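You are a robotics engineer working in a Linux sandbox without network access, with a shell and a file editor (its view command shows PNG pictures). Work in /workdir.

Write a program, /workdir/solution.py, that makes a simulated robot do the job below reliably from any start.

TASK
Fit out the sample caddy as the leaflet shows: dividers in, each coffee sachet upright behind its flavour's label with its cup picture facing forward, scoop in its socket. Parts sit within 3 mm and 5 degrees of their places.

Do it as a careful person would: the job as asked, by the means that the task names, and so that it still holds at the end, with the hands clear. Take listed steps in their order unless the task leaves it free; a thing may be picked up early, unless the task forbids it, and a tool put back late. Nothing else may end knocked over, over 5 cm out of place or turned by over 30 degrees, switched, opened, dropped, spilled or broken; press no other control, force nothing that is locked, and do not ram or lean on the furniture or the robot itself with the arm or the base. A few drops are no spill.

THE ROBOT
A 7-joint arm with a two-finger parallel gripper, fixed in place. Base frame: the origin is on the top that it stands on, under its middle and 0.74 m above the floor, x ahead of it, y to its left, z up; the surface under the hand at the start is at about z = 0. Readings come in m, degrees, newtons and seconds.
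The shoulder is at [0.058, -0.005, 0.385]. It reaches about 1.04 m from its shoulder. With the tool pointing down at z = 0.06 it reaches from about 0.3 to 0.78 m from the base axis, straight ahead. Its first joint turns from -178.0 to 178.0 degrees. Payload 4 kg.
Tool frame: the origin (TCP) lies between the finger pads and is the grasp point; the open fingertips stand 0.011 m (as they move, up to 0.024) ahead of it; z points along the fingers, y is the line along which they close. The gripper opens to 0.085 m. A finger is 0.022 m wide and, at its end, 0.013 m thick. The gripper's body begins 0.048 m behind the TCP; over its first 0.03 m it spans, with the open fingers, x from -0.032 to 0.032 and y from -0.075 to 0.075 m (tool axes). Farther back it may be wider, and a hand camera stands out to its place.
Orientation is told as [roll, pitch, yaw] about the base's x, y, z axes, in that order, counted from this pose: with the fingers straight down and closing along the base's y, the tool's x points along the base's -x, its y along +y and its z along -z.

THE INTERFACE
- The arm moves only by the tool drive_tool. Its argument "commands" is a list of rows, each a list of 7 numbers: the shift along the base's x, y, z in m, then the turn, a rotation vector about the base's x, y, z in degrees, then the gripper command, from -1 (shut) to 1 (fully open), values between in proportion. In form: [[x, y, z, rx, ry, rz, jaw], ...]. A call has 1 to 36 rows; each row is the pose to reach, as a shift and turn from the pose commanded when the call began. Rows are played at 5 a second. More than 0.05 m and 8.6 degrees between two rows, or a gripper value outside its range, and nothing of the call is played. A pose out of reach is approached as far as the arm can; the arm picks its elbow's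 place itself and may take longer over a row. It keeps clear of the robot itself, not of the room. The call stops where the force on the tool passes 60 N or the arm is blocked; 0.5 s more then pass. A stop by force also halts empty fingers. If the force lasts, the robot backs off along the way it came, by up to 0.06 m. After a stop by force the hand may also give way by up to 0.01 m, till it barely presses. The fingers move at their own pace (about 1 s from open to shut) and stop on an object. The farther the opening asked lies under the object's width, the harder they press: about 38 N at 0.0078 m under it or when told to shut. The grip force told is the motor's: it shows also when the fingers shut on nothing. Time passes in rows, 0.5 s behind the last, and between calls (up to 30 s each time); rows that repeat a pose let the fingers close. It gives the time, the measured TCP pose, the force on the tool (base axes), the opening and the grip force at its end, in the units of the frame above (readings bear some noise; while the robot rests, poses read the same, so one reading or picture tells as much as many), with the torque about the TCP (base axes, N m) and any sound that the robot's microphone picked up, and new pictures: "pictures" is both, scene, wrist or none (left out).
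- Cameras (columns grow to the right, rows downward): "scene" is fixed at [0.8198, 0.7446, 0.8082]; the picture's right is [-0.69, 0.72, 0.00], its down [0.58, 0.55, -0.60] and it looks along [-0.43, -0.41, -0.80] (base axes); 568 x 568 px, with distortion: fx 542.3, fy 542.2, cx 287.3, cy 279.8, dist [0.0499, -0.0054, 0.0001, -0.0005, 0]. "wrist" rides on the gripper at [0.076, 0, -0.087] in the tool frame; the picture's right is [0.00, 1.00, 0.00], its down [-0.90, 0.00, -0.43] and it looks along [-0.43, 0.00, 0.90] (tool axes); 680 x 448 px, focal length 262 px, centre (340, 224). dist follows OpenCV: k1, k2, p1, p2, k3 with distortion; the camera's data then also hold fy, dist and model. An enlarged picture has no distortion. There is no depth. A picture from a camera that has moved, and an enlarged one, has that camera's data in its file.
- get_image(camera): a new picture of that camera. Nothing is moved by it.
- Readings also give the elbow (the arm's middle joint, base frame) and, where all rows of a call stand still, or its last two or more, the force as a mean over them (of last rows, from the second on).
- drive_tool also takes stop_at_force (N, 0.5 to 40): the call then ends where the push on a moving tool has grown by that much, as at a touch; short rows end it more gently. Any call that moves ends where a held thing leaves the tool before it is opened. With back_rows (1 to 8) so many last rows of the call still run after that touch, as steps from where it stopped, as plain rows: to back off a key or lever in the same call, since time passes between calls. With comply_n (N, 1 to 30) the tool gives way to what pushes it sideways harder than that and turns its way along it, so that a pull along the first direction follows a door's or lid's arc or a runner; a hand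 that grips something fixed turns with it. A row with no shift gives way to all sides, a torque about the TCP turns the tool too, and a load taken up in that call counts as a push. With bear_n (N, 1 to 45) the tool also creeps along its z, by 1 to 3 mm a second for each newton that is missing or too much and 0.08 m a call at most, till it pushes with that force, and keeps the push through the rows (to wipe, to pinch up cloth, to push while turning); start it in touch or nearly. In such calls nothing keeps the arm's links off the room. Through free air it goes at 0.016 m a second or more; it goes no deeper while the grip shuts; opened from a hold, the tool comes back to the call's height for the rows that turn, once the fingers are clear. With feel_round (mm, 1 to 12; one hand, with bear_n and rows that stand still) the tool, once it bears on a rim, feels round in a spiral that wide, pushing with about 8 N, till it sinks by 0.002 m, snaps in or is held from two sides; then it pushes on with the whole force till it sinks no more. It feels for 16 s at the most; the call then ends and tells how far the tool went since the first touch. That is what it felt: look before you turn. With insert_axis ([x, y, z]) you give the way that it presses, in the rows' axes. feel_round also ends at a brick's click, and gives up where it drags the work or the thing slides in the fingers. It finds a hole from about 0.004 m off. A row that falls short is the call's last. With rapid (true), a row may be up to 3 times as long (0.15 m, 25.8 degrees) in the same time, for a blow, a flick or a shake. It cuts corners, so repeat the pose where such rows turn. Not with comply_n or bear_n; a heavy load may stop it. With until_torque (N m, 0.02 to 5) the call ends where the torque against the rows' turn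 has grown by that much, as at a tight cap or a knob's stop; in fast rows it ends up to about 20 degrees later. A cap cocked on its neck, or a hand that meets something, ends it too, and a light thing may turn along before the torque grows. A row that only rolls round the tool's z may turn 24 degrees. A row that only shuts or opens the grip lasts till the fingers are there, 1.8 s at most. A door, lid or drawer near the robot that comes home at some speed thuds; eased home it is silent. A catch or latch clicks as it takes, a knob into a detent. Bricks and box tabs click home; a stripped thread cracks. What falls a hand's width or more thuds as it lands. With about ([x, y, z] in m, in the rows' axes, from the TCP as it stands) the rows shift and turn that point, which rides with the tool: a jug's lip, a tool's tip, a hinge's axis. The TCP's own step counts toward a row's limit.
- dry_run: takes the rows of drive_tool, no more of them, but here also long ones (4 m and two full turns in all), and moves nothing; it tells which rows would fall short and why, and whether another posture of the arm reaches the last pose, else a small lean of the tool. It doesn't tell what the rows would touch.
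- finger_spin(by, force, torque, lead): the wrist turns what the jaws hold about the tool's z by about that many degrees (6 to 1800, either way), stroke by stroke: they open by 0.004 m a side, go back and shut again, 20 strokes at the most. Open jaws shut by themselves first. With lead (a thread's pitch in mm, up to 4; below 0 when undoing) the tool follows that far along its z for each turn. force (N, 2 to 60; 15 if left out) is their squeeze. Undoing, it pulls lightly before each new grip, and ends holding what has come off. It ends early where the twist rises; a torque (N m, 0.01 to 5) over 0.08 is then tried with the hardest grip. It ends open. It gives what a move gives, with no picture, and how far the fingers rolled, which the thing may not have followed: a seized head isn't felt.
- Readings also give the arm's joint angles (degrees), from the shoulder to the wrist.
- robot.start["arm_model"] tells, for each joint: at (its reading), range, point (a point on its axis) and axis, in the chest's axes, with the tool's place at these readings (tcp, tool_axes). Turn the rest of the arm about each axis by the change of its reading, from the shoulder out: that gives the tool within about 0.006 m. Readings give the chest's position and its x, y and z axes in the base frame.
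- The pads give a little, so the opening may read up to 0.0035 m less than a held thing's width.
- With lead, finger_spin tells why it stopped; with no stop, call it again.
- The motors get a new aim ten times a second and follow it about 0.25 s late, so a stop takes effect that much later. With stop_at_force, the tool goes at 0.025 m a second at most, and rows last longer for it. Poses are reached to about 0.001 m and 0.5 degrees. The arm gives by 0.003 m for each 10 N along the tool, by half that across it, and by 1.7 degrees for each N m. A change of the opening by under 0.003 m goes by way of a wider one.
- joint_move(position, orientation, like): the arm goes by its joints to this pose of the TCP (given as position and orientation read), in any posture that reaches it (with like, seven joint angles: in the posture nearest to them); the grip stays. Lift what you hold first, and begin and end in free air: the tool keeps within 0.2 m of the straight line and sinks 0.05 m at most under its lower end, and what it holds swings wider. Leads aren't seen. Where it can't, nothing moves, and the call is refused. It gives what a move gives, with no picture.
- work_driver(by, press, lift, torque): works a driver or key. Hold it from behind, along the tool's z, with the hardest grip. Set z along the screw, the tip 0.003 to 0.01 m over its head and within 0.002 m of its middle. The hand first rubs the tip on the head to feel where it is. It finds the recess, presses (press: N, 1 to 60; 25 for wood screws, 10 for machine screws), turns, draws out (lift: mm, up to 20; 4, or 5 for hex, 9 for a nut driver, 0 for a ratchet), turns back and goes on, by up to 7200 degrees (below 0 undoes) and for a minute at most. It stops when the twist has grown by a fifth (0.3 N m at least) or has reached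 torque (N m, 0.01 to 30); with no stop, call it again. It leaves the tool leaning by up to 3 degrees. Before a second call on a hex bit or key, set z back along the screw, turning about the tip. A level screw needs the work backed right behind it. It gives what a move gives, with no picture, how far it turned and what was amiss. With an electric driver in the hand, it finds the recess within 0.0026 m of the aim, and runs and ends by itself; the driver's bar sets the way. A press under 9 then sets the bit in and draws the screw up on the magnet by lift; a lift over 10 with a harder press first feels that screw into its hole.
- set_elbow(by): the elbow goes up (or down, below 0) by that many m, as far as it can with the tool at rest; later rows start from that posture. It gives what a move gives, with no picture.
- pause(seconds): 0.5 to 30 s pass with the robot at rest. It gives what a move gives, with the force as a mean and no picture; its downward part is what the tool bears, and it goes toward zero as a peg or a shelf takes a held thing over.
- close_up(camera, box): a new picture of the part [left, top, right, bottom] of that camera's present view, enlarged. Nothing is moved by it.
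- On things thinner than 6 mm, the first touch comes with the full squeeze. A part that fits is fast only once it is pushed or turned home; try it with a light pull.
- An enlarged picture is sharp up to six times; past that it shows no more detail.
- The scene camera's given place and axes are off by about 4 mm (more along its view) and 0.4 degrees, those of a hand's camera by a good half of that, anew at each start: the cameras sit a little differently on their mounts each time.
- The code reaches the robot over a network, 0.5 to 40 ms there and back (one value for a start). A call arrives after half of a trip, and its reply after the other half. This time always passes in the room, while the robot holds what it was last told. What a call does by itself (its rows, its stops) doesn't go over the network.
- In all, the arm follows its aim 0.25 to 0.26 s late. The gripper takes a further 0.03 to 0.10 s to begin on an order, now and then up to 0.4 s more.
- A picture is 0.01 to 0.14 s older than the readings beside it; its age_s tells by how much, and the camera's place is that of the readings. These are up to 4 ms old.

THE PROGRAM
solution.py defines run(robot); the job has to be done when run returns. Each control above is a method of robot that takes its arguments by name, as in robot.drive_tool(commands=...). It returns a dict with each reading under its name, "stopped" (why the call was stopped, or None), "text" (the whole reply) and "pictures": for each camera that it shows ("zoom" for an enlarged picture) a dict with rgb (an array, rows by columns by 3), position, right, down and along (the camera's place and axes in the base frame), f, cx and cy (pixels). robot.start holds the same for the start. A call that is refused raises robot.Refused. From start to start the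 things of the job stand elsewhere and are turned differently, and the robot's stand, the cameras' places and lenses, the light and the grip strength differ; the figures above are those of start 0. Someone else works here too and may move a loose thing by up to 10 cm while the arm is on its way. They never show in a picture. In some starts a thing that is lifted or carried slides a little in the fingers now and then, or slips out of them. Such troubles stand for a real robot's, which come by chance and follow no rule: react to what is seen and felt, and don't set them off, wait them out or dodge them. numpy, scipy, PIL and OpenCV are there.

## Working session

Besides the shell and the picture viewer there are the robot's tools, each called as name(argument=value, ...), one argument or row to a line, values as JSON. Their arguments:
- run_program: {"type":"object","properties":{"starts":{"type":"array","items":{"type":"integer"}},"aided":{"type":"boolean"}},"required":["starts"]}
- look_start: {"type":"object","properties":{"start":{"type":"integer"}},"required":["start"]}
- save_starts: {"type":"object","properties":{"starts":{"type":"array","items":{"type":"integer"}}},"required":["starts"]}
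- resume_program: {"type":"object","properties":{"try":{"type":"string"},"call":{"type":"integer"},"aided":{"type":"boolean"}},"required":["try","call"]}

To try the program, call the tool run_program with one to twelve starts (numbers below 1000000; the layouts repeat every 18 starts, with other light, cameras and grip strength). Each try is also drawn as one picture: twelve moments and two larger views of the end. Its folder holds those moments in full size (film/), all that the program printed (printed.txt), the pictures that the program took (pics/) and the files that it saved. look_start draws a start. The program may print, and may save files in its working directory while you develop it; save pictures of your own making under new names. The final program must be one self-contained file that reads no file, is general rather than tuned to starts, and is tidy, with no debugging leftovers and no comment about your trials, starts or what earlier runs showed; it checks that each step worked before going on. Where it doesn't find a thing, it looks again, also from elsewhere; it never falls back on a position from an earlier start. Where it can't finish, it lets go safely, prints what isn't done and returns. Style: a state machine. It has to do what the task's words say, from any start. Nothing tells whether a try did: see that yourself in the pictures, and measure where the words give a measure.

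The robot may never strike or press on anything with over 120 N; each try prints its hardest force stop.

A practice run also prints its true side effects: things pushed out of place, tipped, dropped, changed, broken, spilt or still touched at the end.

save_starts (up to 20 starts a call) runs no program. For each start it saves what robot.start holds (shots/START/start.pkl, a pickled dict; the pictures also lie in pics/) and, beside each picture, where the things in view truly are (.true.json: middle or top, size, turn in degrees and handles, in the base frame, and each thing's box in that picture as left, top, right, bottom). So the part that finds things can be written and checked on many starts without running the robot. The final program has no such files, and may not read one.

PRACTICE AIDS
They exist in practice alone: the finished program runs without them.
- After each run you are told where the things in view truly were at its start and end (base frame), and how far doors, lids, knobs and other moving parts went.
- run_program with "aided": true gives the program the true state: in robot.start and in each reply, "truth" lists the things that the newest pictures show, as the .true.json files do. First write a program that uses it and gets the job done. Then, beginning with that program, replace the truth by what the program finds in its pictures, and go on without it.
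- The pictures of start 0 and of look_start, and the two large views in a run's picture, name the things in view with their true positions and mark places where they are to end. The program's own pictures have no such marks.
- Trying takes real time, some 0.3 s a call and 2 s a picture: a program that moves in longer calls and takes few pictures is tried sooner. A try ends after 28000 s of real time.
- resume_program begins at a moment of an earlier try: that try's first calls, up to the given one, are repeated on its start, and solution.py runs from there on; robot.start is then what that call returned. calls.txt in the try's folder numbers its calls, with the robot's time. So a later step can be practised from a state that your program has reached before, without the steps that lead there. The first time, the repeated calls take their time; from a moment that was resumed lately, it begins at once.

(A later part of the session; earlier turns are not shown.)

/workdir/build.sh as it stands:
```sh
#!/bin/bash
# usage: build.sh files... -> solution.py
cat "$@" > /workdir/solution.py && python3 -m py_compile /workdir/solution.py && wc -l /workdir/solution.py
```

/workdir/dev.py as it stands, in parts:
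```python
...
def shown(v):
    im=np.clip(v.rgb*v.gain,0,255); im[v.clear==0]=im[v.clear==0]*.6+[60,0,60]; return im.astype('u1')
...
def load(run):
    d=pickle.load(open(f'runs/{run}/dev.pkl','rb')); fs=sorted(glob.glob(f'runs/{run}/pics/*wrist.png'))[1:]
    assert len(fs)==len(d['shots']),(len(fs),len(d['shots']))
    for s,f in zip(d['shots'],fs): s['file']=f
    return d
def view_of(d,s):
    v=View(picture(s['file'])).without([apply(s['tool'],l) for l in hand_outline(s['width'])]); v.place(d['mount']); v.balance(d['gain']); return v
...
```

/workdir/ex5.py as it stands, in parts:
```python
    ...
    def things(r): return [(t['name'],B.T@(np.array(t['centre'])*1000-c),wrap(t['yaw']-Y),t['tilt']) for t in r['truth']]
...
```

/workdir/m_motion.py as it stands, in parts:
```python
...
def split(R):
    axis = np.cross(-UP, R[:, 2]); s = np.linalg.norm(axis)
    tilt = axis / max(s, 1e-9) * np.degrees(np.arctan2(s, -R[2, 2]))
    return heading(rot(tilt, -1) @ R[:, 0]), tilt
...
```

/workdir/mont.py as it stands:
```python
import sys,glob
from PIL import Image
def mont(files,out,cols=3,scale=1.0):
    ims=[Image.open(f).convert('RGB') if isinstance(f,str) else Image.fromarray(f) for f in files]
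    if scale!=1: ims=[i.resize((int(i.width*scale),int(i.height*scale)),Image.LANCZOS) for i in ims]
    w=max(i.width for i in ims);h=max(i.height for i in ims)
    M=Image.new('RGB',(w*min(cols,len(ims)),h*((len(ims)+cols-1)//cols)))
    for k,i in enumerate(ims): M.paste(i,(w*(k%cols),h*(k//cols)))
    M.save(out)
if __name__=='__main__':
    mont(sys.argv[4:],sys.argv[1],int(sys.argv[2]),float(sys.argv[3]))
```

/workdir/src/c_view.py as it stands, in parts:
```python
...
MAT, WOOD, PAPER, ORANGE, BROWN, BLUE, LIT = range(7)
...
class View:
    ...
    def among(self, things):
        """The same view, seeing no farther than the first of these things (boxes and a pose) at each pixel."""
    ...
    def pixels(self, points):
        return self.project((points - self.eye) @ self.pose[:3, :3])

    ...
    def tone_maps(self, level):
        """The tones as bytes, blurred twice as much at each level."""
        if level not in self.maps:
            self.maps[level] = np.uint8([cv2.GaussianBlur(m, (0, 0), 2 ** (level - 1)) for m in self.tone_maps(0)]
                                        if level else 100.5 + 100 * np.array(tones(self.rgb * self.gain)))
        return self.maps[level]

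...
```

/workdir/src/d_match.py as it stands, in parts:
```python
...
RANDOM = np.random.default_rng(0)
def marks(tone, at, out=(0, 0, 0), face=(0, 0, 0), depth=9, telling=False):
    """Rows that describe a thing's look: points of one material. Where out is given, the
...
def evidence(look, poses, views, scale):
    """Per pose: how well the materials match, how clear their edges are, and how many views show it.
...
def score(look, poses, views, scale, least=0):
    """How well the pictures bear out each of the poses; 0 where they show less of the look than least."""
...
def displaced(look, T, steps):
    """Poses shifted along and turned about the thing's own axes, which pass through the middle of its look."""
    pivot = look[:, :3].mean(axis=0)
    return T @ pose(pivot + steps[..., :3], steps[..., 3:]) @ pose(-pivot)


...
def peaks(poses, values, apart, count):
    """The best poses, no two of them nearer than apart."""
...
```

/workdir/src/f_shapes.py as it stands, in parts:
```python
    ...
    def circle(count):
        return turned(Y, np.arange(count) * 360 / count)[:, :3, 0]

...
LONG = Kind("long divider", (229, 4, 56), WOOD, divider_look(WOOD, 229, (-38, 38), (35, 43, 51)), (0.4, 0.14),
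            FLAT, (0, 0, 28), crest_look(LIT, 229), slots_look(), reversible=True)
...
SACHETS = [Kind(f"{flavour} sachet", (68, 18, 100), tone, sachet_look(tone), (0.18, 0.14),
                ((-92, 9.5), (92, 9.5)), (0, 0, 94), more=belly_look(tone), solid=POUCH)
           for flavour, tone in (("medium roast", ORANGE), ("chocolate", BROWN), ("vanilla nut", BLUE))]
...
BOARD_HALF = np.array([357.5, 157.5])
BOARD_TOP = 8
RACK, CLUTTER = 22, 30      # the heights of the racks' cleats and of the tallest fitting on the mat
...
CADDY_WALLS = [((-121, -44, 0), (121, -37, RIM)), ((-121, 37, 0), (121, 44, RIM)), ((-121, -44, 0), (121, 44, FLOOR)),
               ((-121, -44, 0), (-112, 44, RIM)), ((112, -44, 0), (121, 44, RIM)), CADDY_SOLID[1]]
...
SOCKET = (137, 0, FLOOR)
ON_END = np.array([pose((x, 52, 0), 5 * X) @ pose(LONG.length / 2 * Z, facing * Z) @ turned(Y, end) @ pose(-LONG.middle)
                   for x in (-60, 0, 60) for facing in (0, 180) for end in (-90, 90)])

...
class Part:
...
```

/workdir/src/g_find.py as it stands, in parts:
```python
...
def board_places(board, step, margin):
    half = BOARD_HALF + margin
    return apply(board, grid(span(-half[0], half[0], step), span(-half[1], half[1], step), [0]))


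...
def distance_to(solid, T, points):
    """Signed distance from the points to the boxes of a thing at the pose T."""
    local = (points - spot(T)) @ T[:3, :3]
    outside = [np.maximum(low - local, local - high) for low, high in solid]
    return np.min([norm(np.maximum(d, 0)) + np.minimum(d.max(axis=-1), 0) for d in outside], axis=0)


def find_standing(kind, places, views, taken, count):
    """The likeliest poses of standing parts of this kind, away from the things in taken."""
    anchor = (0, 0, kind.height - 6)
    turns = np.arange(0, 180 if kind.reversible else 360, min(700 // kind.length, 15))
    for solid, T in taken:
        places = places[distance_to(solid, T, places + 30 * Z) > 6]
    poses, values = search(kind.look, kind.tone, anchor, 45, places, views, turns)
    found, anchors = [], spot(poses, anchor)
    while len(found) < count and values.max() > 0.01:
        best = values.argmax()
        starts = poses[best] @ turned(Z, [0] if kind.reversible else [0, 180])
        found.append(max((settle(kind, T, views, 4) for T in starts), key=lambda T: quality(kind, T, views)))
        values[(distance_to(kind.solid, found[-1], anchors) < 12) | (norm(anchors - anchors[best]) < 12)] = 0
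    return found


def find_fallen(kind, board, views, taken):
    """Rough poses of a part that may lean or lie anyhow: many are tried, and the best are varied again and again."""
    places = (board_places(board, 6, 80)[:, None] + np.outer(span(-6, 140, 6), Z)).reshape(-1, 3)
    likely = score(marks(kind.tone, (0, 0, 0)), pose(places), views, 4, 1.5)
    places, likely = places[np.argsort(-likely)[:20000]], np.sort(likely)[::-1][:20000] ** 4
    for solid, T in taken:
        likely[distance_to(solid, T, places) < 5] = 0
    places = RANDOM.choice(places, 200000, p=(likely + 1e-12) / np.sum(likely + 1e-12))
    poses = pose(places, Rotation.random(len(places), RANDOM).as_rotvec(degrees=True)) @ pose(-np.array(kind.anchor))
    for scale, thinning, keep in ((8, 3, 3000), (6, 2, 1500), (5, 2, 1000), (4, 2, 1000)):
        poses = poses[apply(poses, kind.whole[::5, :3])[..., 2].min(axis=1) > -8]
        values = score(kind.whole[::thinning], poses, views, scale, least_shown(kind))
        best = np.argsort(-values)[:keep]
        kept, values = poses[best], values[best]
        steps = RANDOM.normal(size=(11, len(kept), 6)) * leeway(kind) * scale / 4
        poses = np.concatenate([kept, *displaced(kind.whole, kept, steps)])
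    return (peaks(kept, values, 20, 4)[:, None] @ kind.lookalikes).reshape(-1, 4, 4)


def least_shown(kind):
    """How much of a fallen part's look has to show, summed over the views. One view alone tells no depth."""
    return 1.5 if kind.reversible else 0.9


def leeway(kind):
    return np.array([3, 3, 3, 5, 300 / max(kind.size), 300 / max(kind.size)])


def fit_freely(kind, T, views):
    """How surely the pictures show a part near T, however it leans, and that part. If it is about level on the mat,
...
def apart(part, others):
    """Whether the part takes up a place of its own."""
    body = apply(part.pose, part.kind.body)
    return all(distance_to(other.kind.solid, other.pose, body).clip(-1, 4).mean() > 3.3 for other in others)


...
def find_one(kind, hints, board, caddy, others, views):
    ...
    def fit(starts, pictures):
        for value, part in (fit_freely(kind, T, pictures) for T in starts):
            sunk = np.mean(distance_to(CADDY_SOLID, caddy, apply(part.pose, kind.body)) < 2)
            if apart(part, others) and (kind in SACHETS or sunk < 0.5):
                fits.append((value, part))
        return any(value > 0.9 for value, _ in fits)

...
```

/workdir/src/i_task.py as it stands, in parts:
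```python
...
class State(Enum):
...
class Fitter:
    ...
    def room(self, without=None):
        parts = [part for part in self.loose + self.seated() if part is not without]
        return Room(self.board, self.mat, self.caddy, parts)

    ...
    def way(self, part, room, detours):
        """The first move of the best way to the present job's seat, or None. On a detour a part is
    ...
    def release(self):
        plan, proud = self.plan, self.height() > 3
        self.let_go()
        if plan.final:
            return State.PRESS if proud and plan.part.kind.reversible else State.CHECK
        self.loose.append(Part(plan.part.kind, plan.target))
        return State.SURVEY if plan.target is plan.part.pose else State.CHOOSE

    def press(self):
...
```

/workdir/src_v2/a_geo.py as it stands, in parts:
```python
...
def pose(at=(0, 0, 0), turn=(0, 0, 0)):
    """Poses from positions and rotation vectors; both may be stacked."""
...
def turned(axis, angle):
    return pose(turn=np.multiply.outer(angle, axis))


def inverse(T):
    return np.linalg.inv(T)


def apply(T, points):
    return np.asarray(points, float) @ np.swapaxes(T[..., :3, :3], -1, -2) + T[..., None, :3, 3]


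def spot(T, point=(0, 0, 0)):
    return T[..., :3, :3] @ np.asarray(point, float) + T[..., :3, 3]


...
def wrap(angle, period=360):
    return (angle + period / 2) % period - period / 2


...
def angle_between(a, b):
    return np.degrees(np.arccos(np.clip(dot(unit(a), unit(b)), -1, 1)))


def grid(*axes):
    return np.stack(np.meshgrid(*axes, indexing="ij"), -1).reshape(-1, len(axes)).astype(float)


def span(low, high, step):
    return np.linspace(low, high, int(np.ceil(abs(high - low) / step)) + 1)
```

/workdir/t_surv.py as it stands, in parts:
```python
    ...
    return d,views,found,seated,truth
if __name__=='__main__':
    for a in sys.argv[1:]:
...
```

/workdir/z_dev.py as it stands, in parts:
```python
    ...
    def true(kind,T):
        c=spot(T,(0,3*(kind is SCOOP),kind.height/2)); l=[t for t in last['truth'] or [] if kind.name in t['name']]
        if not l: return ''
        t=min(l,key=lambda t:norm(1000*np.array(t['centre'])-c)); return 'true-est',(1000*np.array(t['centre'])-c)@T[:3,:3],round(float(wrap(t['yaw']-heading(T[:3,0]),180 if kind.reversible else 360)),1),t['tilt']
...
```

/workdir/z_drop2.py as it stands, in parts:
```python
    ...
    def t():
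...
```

```bash
cd /workdir && cat > /tmp/a.py <<'EOF'
exec(open('dev.py').read())
d=load('031_start114'); ims=[]
for s in d['shots']:
    if 114<s['n']<=122 or 171<s['n']<=190:
        v=view_of(d,s); t=[t for t in s['truth'] if 'long' in t['name'] and t['tilt']>5]
        print(s['n'],s['state'],spot(inverse(d['board'])@s['tool']).round(),[(spot(inverse(d['board']),1000*np.array(x['centre'])).round(),x['tilt'],x['foot_top_z']) for x in t])
        if 171<s['n']<=179:
            im=shown(v); u,w,_=v.pixels(apply(s['part'][1],LONG.whole[:,:3]))
            for a,b in zip(u,w): cv2.circle(im,(int(a),int(b)),1,(255,0,0),-1)
            ims.append(im)
mont(ims,'/tmp/m.png',2,.9)
EOF
python3 /tmp/a.py; sed -n 104,115p runs/031_start114/calls.txt | cut -c1-220
```

```text
116 AIM [-56. -10. 316.] [(array([-68., -90.,  59.]), 90, [0.042, 0.092])]
118 AIM [-76.  82. 276.] [(array([-68., -90.,  59.]), 90, [0.042, 0.092])]
120 AIM [-177.  -18.  274.] [(array([-68., -90.,  59.]), 90, [0.042, 0.092])]
122 AIM [-131.  -92.  302.] [(array([-68., -90.,  59.]), 90, [0.042, 0.092])]
173 AIM [151.  28. 290.] [(array([ 55., -40., 113.]), 90, [0.008, 0.234])]
175 AIM [ 55.  85. 275.] [(array([ 55., -40., 113.]), 90, [0.008, 0.234])]
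177 AIM [-52.   6. 279.] [(array([ 55., -40., 113.]), 90, [0.008, 0.234])]
179 AIM [-11. -93. 302.] [(array([ 55., -40., 113.]), 90, [0.008, 0.234])]
182 SURVEY [-182.  -86.  248.] [(array([ 55., -40., 113.]), 90, [0.008, 0.234])]
184 SURVEY [  57. -121.  248.] [(array([ 55., -40., 113.]), 90, [0.008, 0.234])]
186 SURVEY [ 243. -111.  248.] [(array([ 55., -40., 113.]), 90, [0.008, 0.234])]
188 SURVEY [243.  67. 249.] [(array([ 55., -40., 113.]), 90, [0.008, 0.234])]
190 SURVEY [101. 150. 226.] [(array([ 55., -40., 113.]), 90, [0.008, 0.234])]
104 235.1 s drive_tool
105 237.4 s drive_tool
106 242.4 s drive_tool
107 243.7 s drive_tool
108 244.7 s drive_tool
109 245.8 s drive_tool
110 249.3 s drive_tool
111 250.3 s drive_tool
112 251.7 s drive_tool
113 252.9 s drive_tool
114 254.2 s drive_tool
115 258.8 s drive_tool
```

View /tmp/m.png

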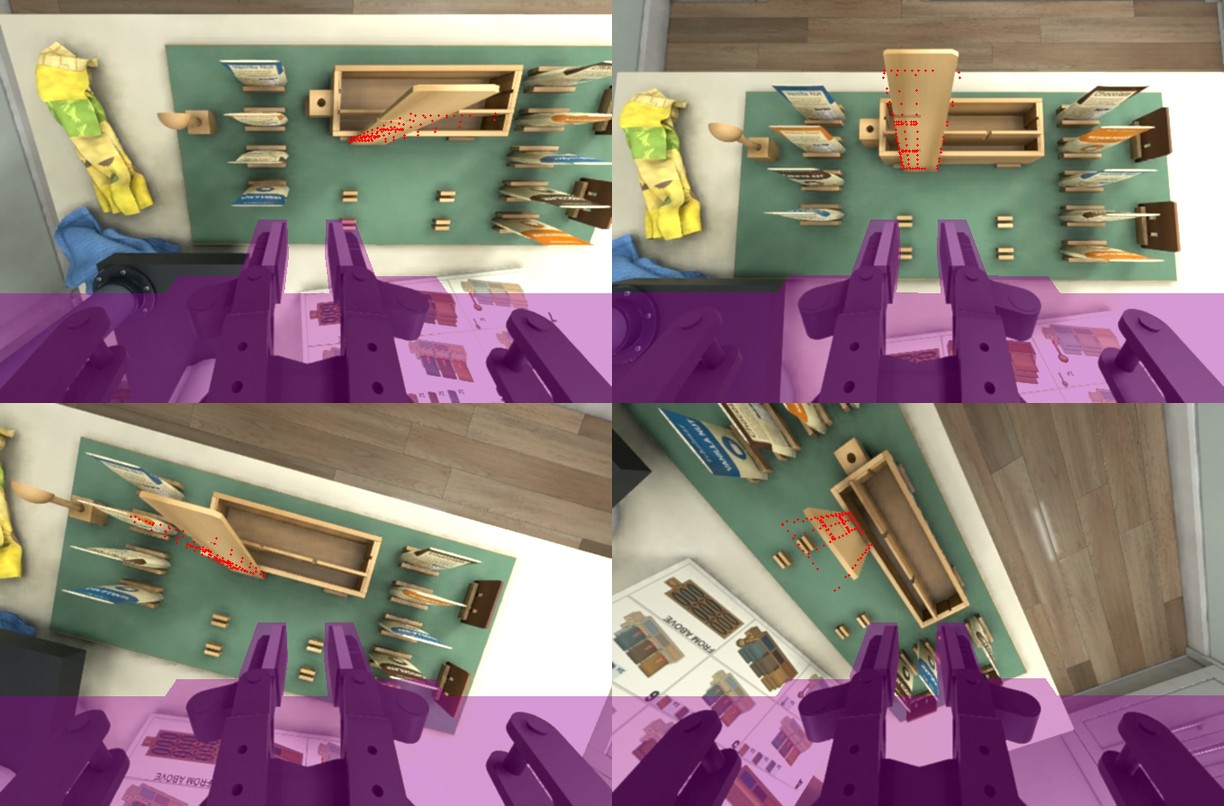

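```bash
cd /workdir && cat > /tmp/a.py <<'EOF'
exec(open('t_surv.py').read().split("if __name__")[0])
d=load('031_start114'); sh=[s for s in d['shots'] if 171<s['n']<=179]
th=[(CADDY_WALLS,d['caddy']),(LONG.solid,d['caddy']@pose((0,13,6)))]
views=[view_of(d,s).among(th) for s in sh]; T0=sh[0]['part'][1]
for a in (0,2,3,4):
    piv=d['caddy']@pose((0,52,0)); T=piv@turned(X,a)@inverse(piv)@T0
    for L in LONG.lookalikes:
        v,p=fit_freely(LONG,T@L,views); print(a,round(v,2),spot(inverse(d['board'])@p.pose,LONG.middle),90-angle_between(p.pose[:3,1],Z),np.ravel(evidence(LONG.whole,p.pose[None],views,2)))
ims=[]
for v in views:
    im=shown(v); u,w,_=v.pixels(apply(p.pose,LONG.whole[:,:3]))
    for a,b in zip(u,w): cv2.circle(im,(int(a),int(b)),1,(255,0,0),-1)
    ims.append(im[20:260,200:560])
    ims.append(np.repeat(v.tone_maps(0)[WOOD][20:260,200:560,None],3,2))
mont(ims,'/tmp/m.png',4,1)
EOF
python3 /tmp/a.py
```

```text
0 0.2 [ 55.41 -40.14 111.14] 10.155887677903834 [0.75 0.13 3.78]
0 0.3 [ 55.16 -40.91 115.56] 10.711254545007549 [0.79 0.18 3.82]
2 0.22 [ 55.14 -41.35 117.51] 10.183254404188702 [0.75 0.14 3.79]
2 0.31 [ 55.33 -40.89 118.17] 10.468543466222485 [0.79 0.18 3.82]
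3 0.22 [ 55.26 -41.21 116.63] 10.191751834526755 [0.75 0.14 3.8 ]
3 0.31 [ 55.27 -40.81 118.1 ] 10.50167057072214 [0.79 0.18 3.82]
4 0.22 [ 55.29 -41.09 117.1 ] 10.244933710408915 [0.75 0.14 3.79]
4 0.31 [ 55.2  -40.78 118.08] 10.507905372038863 [0.79 0.19 3.82]
```

View /tmp/m.png

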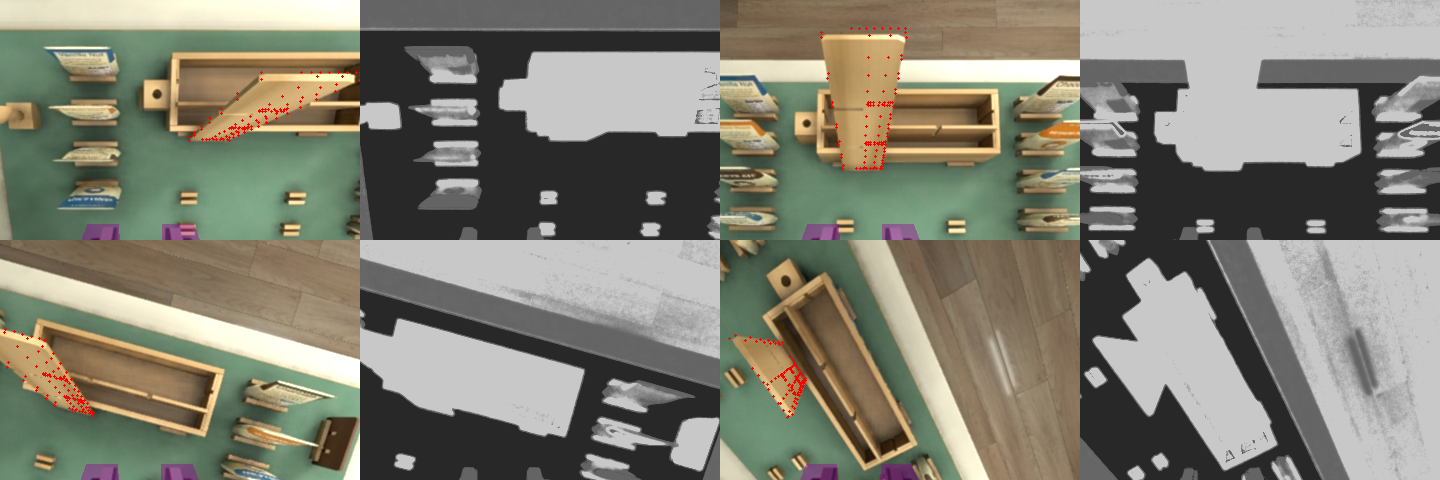

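```bash
cd /workdir && python3 - <<'EOF'
def sub(p,a,b,n=1):
    s=open(p).read(); assert s.count(a)>=1,(p,a); open(p,'w').write(s.replace(a,b) if n==0 else s.replace(a,b,n))
p='src/f_shapes.py'
sub(p,"pose((x, 52, 0), 5 * X)","pose((x, 51, 0), 5 * X)")
sub(p,"for x in (-60, 0, 60) for facing","for x in (-20, 20) for facing")
p='src/g_find.py'
sub(p,'''    places = (board_places(board, 6, 80)[:, None] + np.outer(span(-6, 140, 6), Z)).reshape(-1, 3)
''','''    length, width = BOARD_HALF
    places = apply(board, grid(span(-length - 80, length + 80, 6), span(-width - 80, width + 55, 6), span(-6, 140, 6)))
    places = places[leaflet_gap(apply(inverse(board), places)) > -35]
''')
sub(p,'''def find_standing(''','''def leaflet_gap(points):
    """How far points in the board's frame are from where the leaflet may be. It leans back behind the board."""
    return np.maximum((170 + 0.55 * points[..., 2] - points[..., 1]) / 1.14, points[..., 2] - 275)


def find_standing(''')
p='src/i_task.py'
sub(p,'''        self.loose.append(Part(plan.part.kind, plan.target))
        return State.SURVEY if plan.target is plan.part.pose else State.CHOOSE
''','''        part = Part(plan.part.kind, plan.target)
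        self.loose.append(part)
        if plan.target is plan.part.pose:
            return State.SURVEY
        if abs(part.pose[2, 0]) > 0.9 and (onward := self.way(part, self.room(part), 0)):
            self.plan = onward      # on end it doesn't show against the caddy, but the grip will tell if it is there
            return State.GRASP
        return State.CHOOSE
''')
EOF
cat > /tmp/a.py <<'EOF'
exec(open('dev.py').read())
import json
for f in sorted(glob.glob('shots/*/pics/*scene.true.json'))[:60]:
    t=json.load(open(f)); t=t if isinstance(t,list) else t.get('things',t)
    b=[x for x in t if x['name']=='caddy board']; l=[x for x in t if 'leaflet' in x['name']]
    if b and l:
        B=pose(1000*np.array(b[0]['centre'])*[1,1,0])@turned(Z,b[0]['yaw']); print(spot(inverse(B),1000*np.array(l[0]['centre'])).round().tolist(),l[0].get('tilt'),round(wrap(l[0]['yaw']-b[0]['yaw'])),end='; ')
print(l[0]['size'])
EOF
python3 /tmp/a.py
```

```text
[91.0, 339.0, 133.0] 0 -9; [-100.0, 329.0, 133.0] 0 4; [98.0, 290.0, 133.0] 0 1; [104.0, 341.0, 133.0] 0 2; [-76.0, 325.0, 133.0] 0 12; [106.0, 363.0, 133.0] 0 5; [-63.0, 330.0, 133.0] 0 -9; [2.0, 375.0, 133.0] 0 2; [62.0, 319.0, 133.0] 0 -5; [69.0, 304.0, 133.0] 0 6; [129.0, 325.0, 133.0] 0 -11; [79.0, 289.0, 133.0] 0 -3; [-76.0, 325.0, 133.0] 0 12; [79.0, 289.0, 133.0] 0 -3; Traceback (most recent call last):
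  File "/tmp/a.py", line 8, in <module>
    print(l[0]['size'])
          ~^^^
IndexError: list index out of range
```

```bash
cd /workdir && python3 - <<'EOF'
def sub(p,a,b,n=1):
    s=open(p).read(); assert s.count(a)>=1,(p,a); open(p,'w').write(s.replace(a,b) if n==0 else s.replace(a,b,n))
def between(p,a,b,new):
    s=open(p).read(); i=s.index(a); j=s.index(b,i); open(p,'w').write(s[:i]+new+s[j:])
p='src/g_find.py'
between(p,'def leaflet_gap(','def find_standing(','')
between(p,'def find_fallen(','def least_shown(','''def supported(kind, poses, taken):
    """Whether parts at these poses are above the table, and reach down to the racks or touch one of the things."""
    points = apply(poses, kind.whole[::4, :3])
    lowest = points[..., 2].min(axis=-1)
    gap = np.min([distance_to(solid, T, points).min(axis=-1) for solid, T in taken], axis=0)
    return (lowest > -8) & ((lowest < BOARD_TOP + CLUTTER) | (gap < 12))


def find_fallen(kind, board, views, taken):
    """Rough poses of a part that may lean or lie anyhow: many are tried, and the best are varied again and again."""
    places = (board_places(board, 6, 80)[:, None] + np.outer(span(-6, 140, 6), Z)).reshape(-1, 3)
    likely = score(marks(kind.tone, (0, 0, 0)), pose(places), views, 4, 1.5)
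    places, likely = places[np.argsort(-likely)[:20000]], np.sort(likely)[::-1][:20000] ** 4 + 1e-12
    for solid, T in taken:
        likely[distance_to(solid, T, places) < 5] = 1e-12
    places = RANDOM.choice(places, 200000, p=likely / likely.sum())
    poses = pose(places, Rotation.random(len(places), RANDOM).as_rotvec(degrees=True)) @ pose(-np.array(kind.anchor))
    poses = poses[apply(poses, kind.whole[::12, :3])[..., 2].min(axis=1) > -8]
    for scale, thinning, keep in ((8, 3, 3000), (6, 2, 1500), (5, 2, 1000), (4, 2, 1000)):
        values = score(kind.whole[::thinning], poses, views, scale, least_shown(kind))
        best = np.argsort(-values)[:4 * keep]
        best = best[np.argsort(~supported(kind, poses[best], taken), stable=True)[:keep]]
        kept, values = poses[best], values[best]
        steps = RANDOM.normal(size=(11, len(kept), 6)) * leeway(kind) * scale / 4
        poses = np.concatenate([kept, *displaced(kind.whole, kept, steps)])
    return (peaks(kept, values, 20, 4)[:, None] @ kind.lookalikes).reshape(-1, 4, 4)


''')
sub(p,"if apart(part, others) and (kind in SACHETS or sunk < 0.5):","if apart(part, others) and supported(kind, part.pose, taken) and (kind in SACHETS or sunk < 0.5):")
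EOF
cat > z_mode.py <<'EOF'
SEED=2; LATE=0.35; TILT=1
def PICK(rng,J): return [J[2+rng.integers(2)],J[4+rng.integers(3)],J[7+rng.integers(3)],J[10+rng.integers(3)],J[13]], []
EOF
./build.sh src/[a-i]_*.py z_drop2.py z_mode.py z_dev.py
```

```text
1673 /workdir/solution.py
```

run_program(
  starts=[118,119,120,121],
  aided=true,
)

```text
start 118: the program ran to its end; ended at 2040 s after 1190 calls; force stops 0; side effects: none; picture: runs/032_start118/film.png
truly, at the start (base frame, m): long divider middle [0.295, 0.44, 0.036], turned 90.0 degrees; long divider middle [0.245, 0.44, 0.036], turned 90.0 degrees; short divider middle [0.43, 0.135, 0.036], turned -180.0 degrees; short divider middle [0.29, 0.135, 0.036], turned -180.0 degrees; medium roast sachet middle [0.25, 0.235, 0.058], turned 90.0 degrees; medium roast sachet middle [0.415, 0.655, 0.058], turned 90.0 degrees; medium roast sachet middle [0.415, 0.235, 0.058], turned -90.0 degrees; chocolate sachet middle [0.47, 0.235, 0.058], turned 90.0 degrees; chocolate sachet middle [0.36, 0.655, 0.058], turned -90.0 degrees; chocolate sachet middle [0.305, 0.235, 0.058], turned 90.0 degrees; vanilla nut sachet middle [0.36, 0.235, 0.058], turned 90.0 degrees; vanilla nut sachet middle [0.305, 0.655, 0.058], turned 90.0 degrees; vanilla nut sachet middle [0.47, 0.655, 0.058], turned 90.0 degrees; coffee scoop middle [0.407, 0.75, 0.063], turned 90.0 degrees; caddy leaflet middle [0.056, 0.509, 0.133], turned 96.0 degrees; caddy board middle [0.36, 0.44, 0.019], turned 90.0 degrees
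truly, at the end (base frame, m): long divider middle [0.447, 0.434, 0.042], turned 90.0 degrees; long divider middle [0.421, 0.434, 0.042], turned 90.0 degrees; short divider middle [0.434, 0.472, 0.042], turned 180.0 degrees; short divider middle [0.434, 0.396, 0.042], turned -180.0 degrees; medium roast sachet middle [0.408, 0.359, 0.064], turned 90.0 degrees; medium roast sachet middle [0.462, 0.357, 0.064], turned 90.0 degrees; medium roast sachet middle [0.434, 0.358, 0.064], turned 90.0 degrees; chocolate sachet middle [0.409, 0.434, 0.064], turned 90.0 degrees; chocolate sachet middle [0.461, 0.434, 0.064], turned 90.0 degrees; chocolate sachet middle [0.435, 0.434, 0.064], turned 90.0 degrees; vanilla nut sachet middle [0.408, 0.51, 0.064], turned 88.0 degrees; vanilla nut sachet middle [0.434, 0.51, 0.064], turned 90.0 degrees; vanilla nut sachet middle [0.555, 0.653, 0.008], turned 90.0 degrees; coffee scoop middle [0.431, 0.571, 0.069], turned 90.0 degrees; sample caddy middle [0.434, 0.451, 0.034], turned 90.0 degrees; caddy board middle [0.36, 0.44, 0.019], turned 90.0 degrees

start 119: the program ran to its end; ended at 484 s after 246 calls; force stops 0; side effects: none; picture: runs/032_start119/film.png
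truly, at the start (base frame, m): long divider middle [0.295, 0.44, 0.036], turned 90.0 degrees; long divider middle [0.245, 0.44, 0.036], turned 90.0 degrees; short divider middle [0.43, 0.135, 0.036], turned -180.0 degrees; short divider middle [0.29, 0.135, 0.036], turned -180.0 degrees; medium roast sachet middle [0.25, 0.235, 0.058], turned 90.0 degrees; medium roast sachet middle [0.415, 0.655, 0.058], turned 90.0 degrees; medium roast sachet middle [0.415, 0.235, 0.058], turned -90.0 degrees; chocolate sachet middle [0.47, 0.235, 0.058], turned 90.0 degrees; chocolate sachet middle [0.36, 0.655, 0.058], turned -90.0 degrees; chocolate sachet middle [0.305, 0.235, 0.058], turned 90.0 degrees; vanilla nut sachet middle [0.36, 0.235, 0.058], turned 90.0 degrees; vanilla nut sachet middle [0.305, 0.655, 0.058], turned 90.0 degrees; vanilla nut sachet middle [0.47, 0.655, 0.058], turned 90.0 degrees; coffee scoop middle [0.409, 0.725, 0.017], turned -78.0 degrees; caddy leaflet middle [0.021, 0.531, 0.133], turned 81.0 degrees
truly, at the end (base frame, m): long divider middle [0.448, 0.437, 0.042], turned 90.0 degrees; long divider middle [0.422, 0.437, 0.042], turned 90.0 degrees; short divider middle [0.435, 0.399, 0.042], turned -180.0 degrees; short divider middle [0.378, -0.014, 0.028], turned -81.0 degrees; medium roast sachet middle [0.25, 0.235, 0.058], turned 90.0 degrees; medium roast sachet middle [0.415, 0.655, 0.058], turned 90.0 degrees; medium roast sachet middle [0.415, 0.235, 0.058], turned -90.0 degrees; chocolate sachet middle [0.47, 0.235, 0.058], turned 90.0 degrees; chocolate sachet middle [0.36, 0.655, 0.058], turned -90.0 degrees; chocolate sachet middle [0.305, 0.235, 0.058], turned 89.0 degrees; vanilla nut sachet middle [0.36, 0.235,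 0.058], turned 90.0 degrees; vanilla nut sachet middle [0.305, 0.655, 0.058], turned 90.0 degrees; vanilla nut sachet middle [0.47, 0.655, 0.058], turned 90.0 degrees; coffee scoop middle [0.409, 0.725, 0.017], turned -78.0 degrees; sample caddy middle [0.436, 0.452, 0.034], turned 90.0 degrees; caddy board middle [0.36, 0.44, 0.019], turned 90.0 degrees

start 120: the program ran to its end; ended at 1338 s after 637 calls; force stops 0; side effects: sachet chocolate1 on the floor; picture: runs/032_start120/film.png
truly, at the start (base frame, m): long divider middle [0.392, 0.025, 0.036], turned 135.0 degrees; long divider middle [0.357, -0.011, 0.036], turned 135.0 degrees; short divider middle [0.704, -0.095, 0.036], turned -135.0 degrees; short divider middle [0.605, -0.194, 0.036], turned -135.0 degrees; medium roast sachet middle [0.506, -0.152, 0.058], turned 135.0 degrees; medium roast sachet middle [0.325, 0.262, 0.058], turned 135.0 degrees; medium roast sachet middle [0.622, -0.035, 0.058], turned -45.0 degrees; chocolate sachet middle [0.661, 0.004, 0.058], turned 135.0 degrees; chocolate sachet middle [0.286, 0.223, 0.058], turned -45.0 degrees; chocolate sachet middle [0.544, -0.113, 0.058], turned 135.0 degrees; vanilla nut sachet middle [0.583, -0.074, 0.058], turned 135.0 degrees; vanilla nut sachet middle [0.247, 0.184, 0.058], turned 135.0 degrees; vanilla nut sachet middle [0.364, 0.301, 0.058], turned 135.0 degrees; coffee scoop middle [0.253, 0.323, 0.063], turned 135.0 degrees; sample caddy middle [0.484, 0.132, 0.034], turned 135.0 degrees; caddy board middle [0.438, 0.071, 0.019], turned 135.0 degrees
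truly, at the end (base frame, m): long divider middle [0.486, 0.111, 0.042], turned 135.0 degrees; long divider middle [0.504, 0.13, 0.042], turned 135.0 degrees; short divider middle [0.522, 0.094, 0.042], turned -135.0 degrees; short divider middle [0.468, 0.147, 0.042], turned 45.0 degrees; medium roast sachet middle [0.512, -0.048, 0.019], turned 121.0 degrees; medium roast sachet middle [0.548, 0.067, 0.064], turned 135.0 degrees; medium roast sachet middle [0.529, 0.05, 0.064], turned 135.0 degrees; chocolate sachet middle [0.477, 0.102, 0.064], turned 135.0 degrees; chocolate sachet middle [0.495, 0.121, 0.064], turned 135.0 degrees; vanilla nut sachet middle [0.424, 0.156, 0.064], turned 135.0 degrees; vanilla nut sachet middle [0.442, 0.174, 0.064], turned 135.0 degrees; vanilla nut sachet middle [0.318, 0.232, 0.034], turned 156.0 degrees; coffee scoop middle [0.396, 0.214, 0.069], turned 135.0 degrees; sample caddy middle [0.484, 0.132, 0.034], turned 135.0 degrees; caddy board middle [0.438, 0.071, 0.019], turned 135.0 degrees; caddy leaflet middle [0.276, -0.232, 0.133], turned 139.0 degrees

start 121: the program ran to its end; ended at 392 s after 183 calls; force stops 0; side effects: none; picture: runs/032_start121/film.png
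truly, at the start (base frame, m): long divider middle [0.295, 0.44, 0.036], turned 90.0 degrees; long divider middle [0.245, 0.44, 0.036], turned 90.0 degrees; short divider middle [0.43, 0.135, 0.036], turned -180.0 degrees; short divider middle [0.29, 0.135, 0.036], turned -180.0 degrees; medium roast sachet middle [0.25, 0.235, 0.058], turned 90.0 degrees; medium roast sachet middle [0.415, 0.655, 0.058], turned 90.0 degrees; medium roast sachet middle [0.415, 0.235, 0.058], turned -90.0 degrees; chocolate sachet middle [0.47, 0.235, 0.058], turned 90.0 degrees; chocolate sachet middle [0.36, 0.655, 0.058], turned -90.0 degrees; chocolate sachet middle [0.305, 0.235, 0.058], turned 90.0 degrees; vanilla nut sachet middle [0.36, 0.235, 0.058], turned 90.0 degrees; vanilla nut sachet middle [0.305, 0.655, 0.058], turned 90.0 degrees; vanilla nut sachet middle [0.47, 0.655, 0.058], turned 90.0 degrees; coffee scoop middle [0.407, 0.75, 0.063], turned 90.0 degrees; sample caddy middle [0.435, 0.451, 0.034], turned 90.0 degrees; caddy board middle [0.36, 0.44, 0.019], turned 90.0 degrees
truly, at the end (base frame, m): long divider middle [0.422, 0.436, 0.042], turned 90.0 degrees; long divider middle [0.448, 0.436, 0.042], turned 90.0 degrees; short divider middle [0.424, 0.131, 0.024], turned -170.0 degrees; short divider middle [0.435, 0.398, 0.042], turned -180.0 degrees; medium roast sachet middle [0.25, 0.235, 0.058], turned 90.0 degrees; medium roast sachet middle [0.415, 0.655, 0.058], turned 90.0 degrees; medium roast sachet middle [0.415, 0.235, 0.058], turned -90.0 degrees; chocolate sachet middle [0.47, 0.235, 0.058], turned 90.0 degrees; chocolate sachet middle [0.36, 0.655, 0.058], turned -90.0 degrees; chocolate sachet middle [0.305, 0.235, 0.058], turned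 90.0 degrees; vanilla nut sachet middle [0.36, 0.235, 0.058], turned 90.0 degrees; vanilla nut sachet middle [0.305, 0.655, 0.058], turned 90.0 degrees; vanilla nut sachet middle [0.47, 0.655, 0.058], turned 90.0 degrees; coffee scoop middle [0.407, 0.75, 0.063], turned 90.0 degrees; sample caddy middle [0.435, 0.451, 0.034], turned 90.0 degrees; caddy board middle [0.36, 0.44, 0.019], turned 90.0 degrees
```

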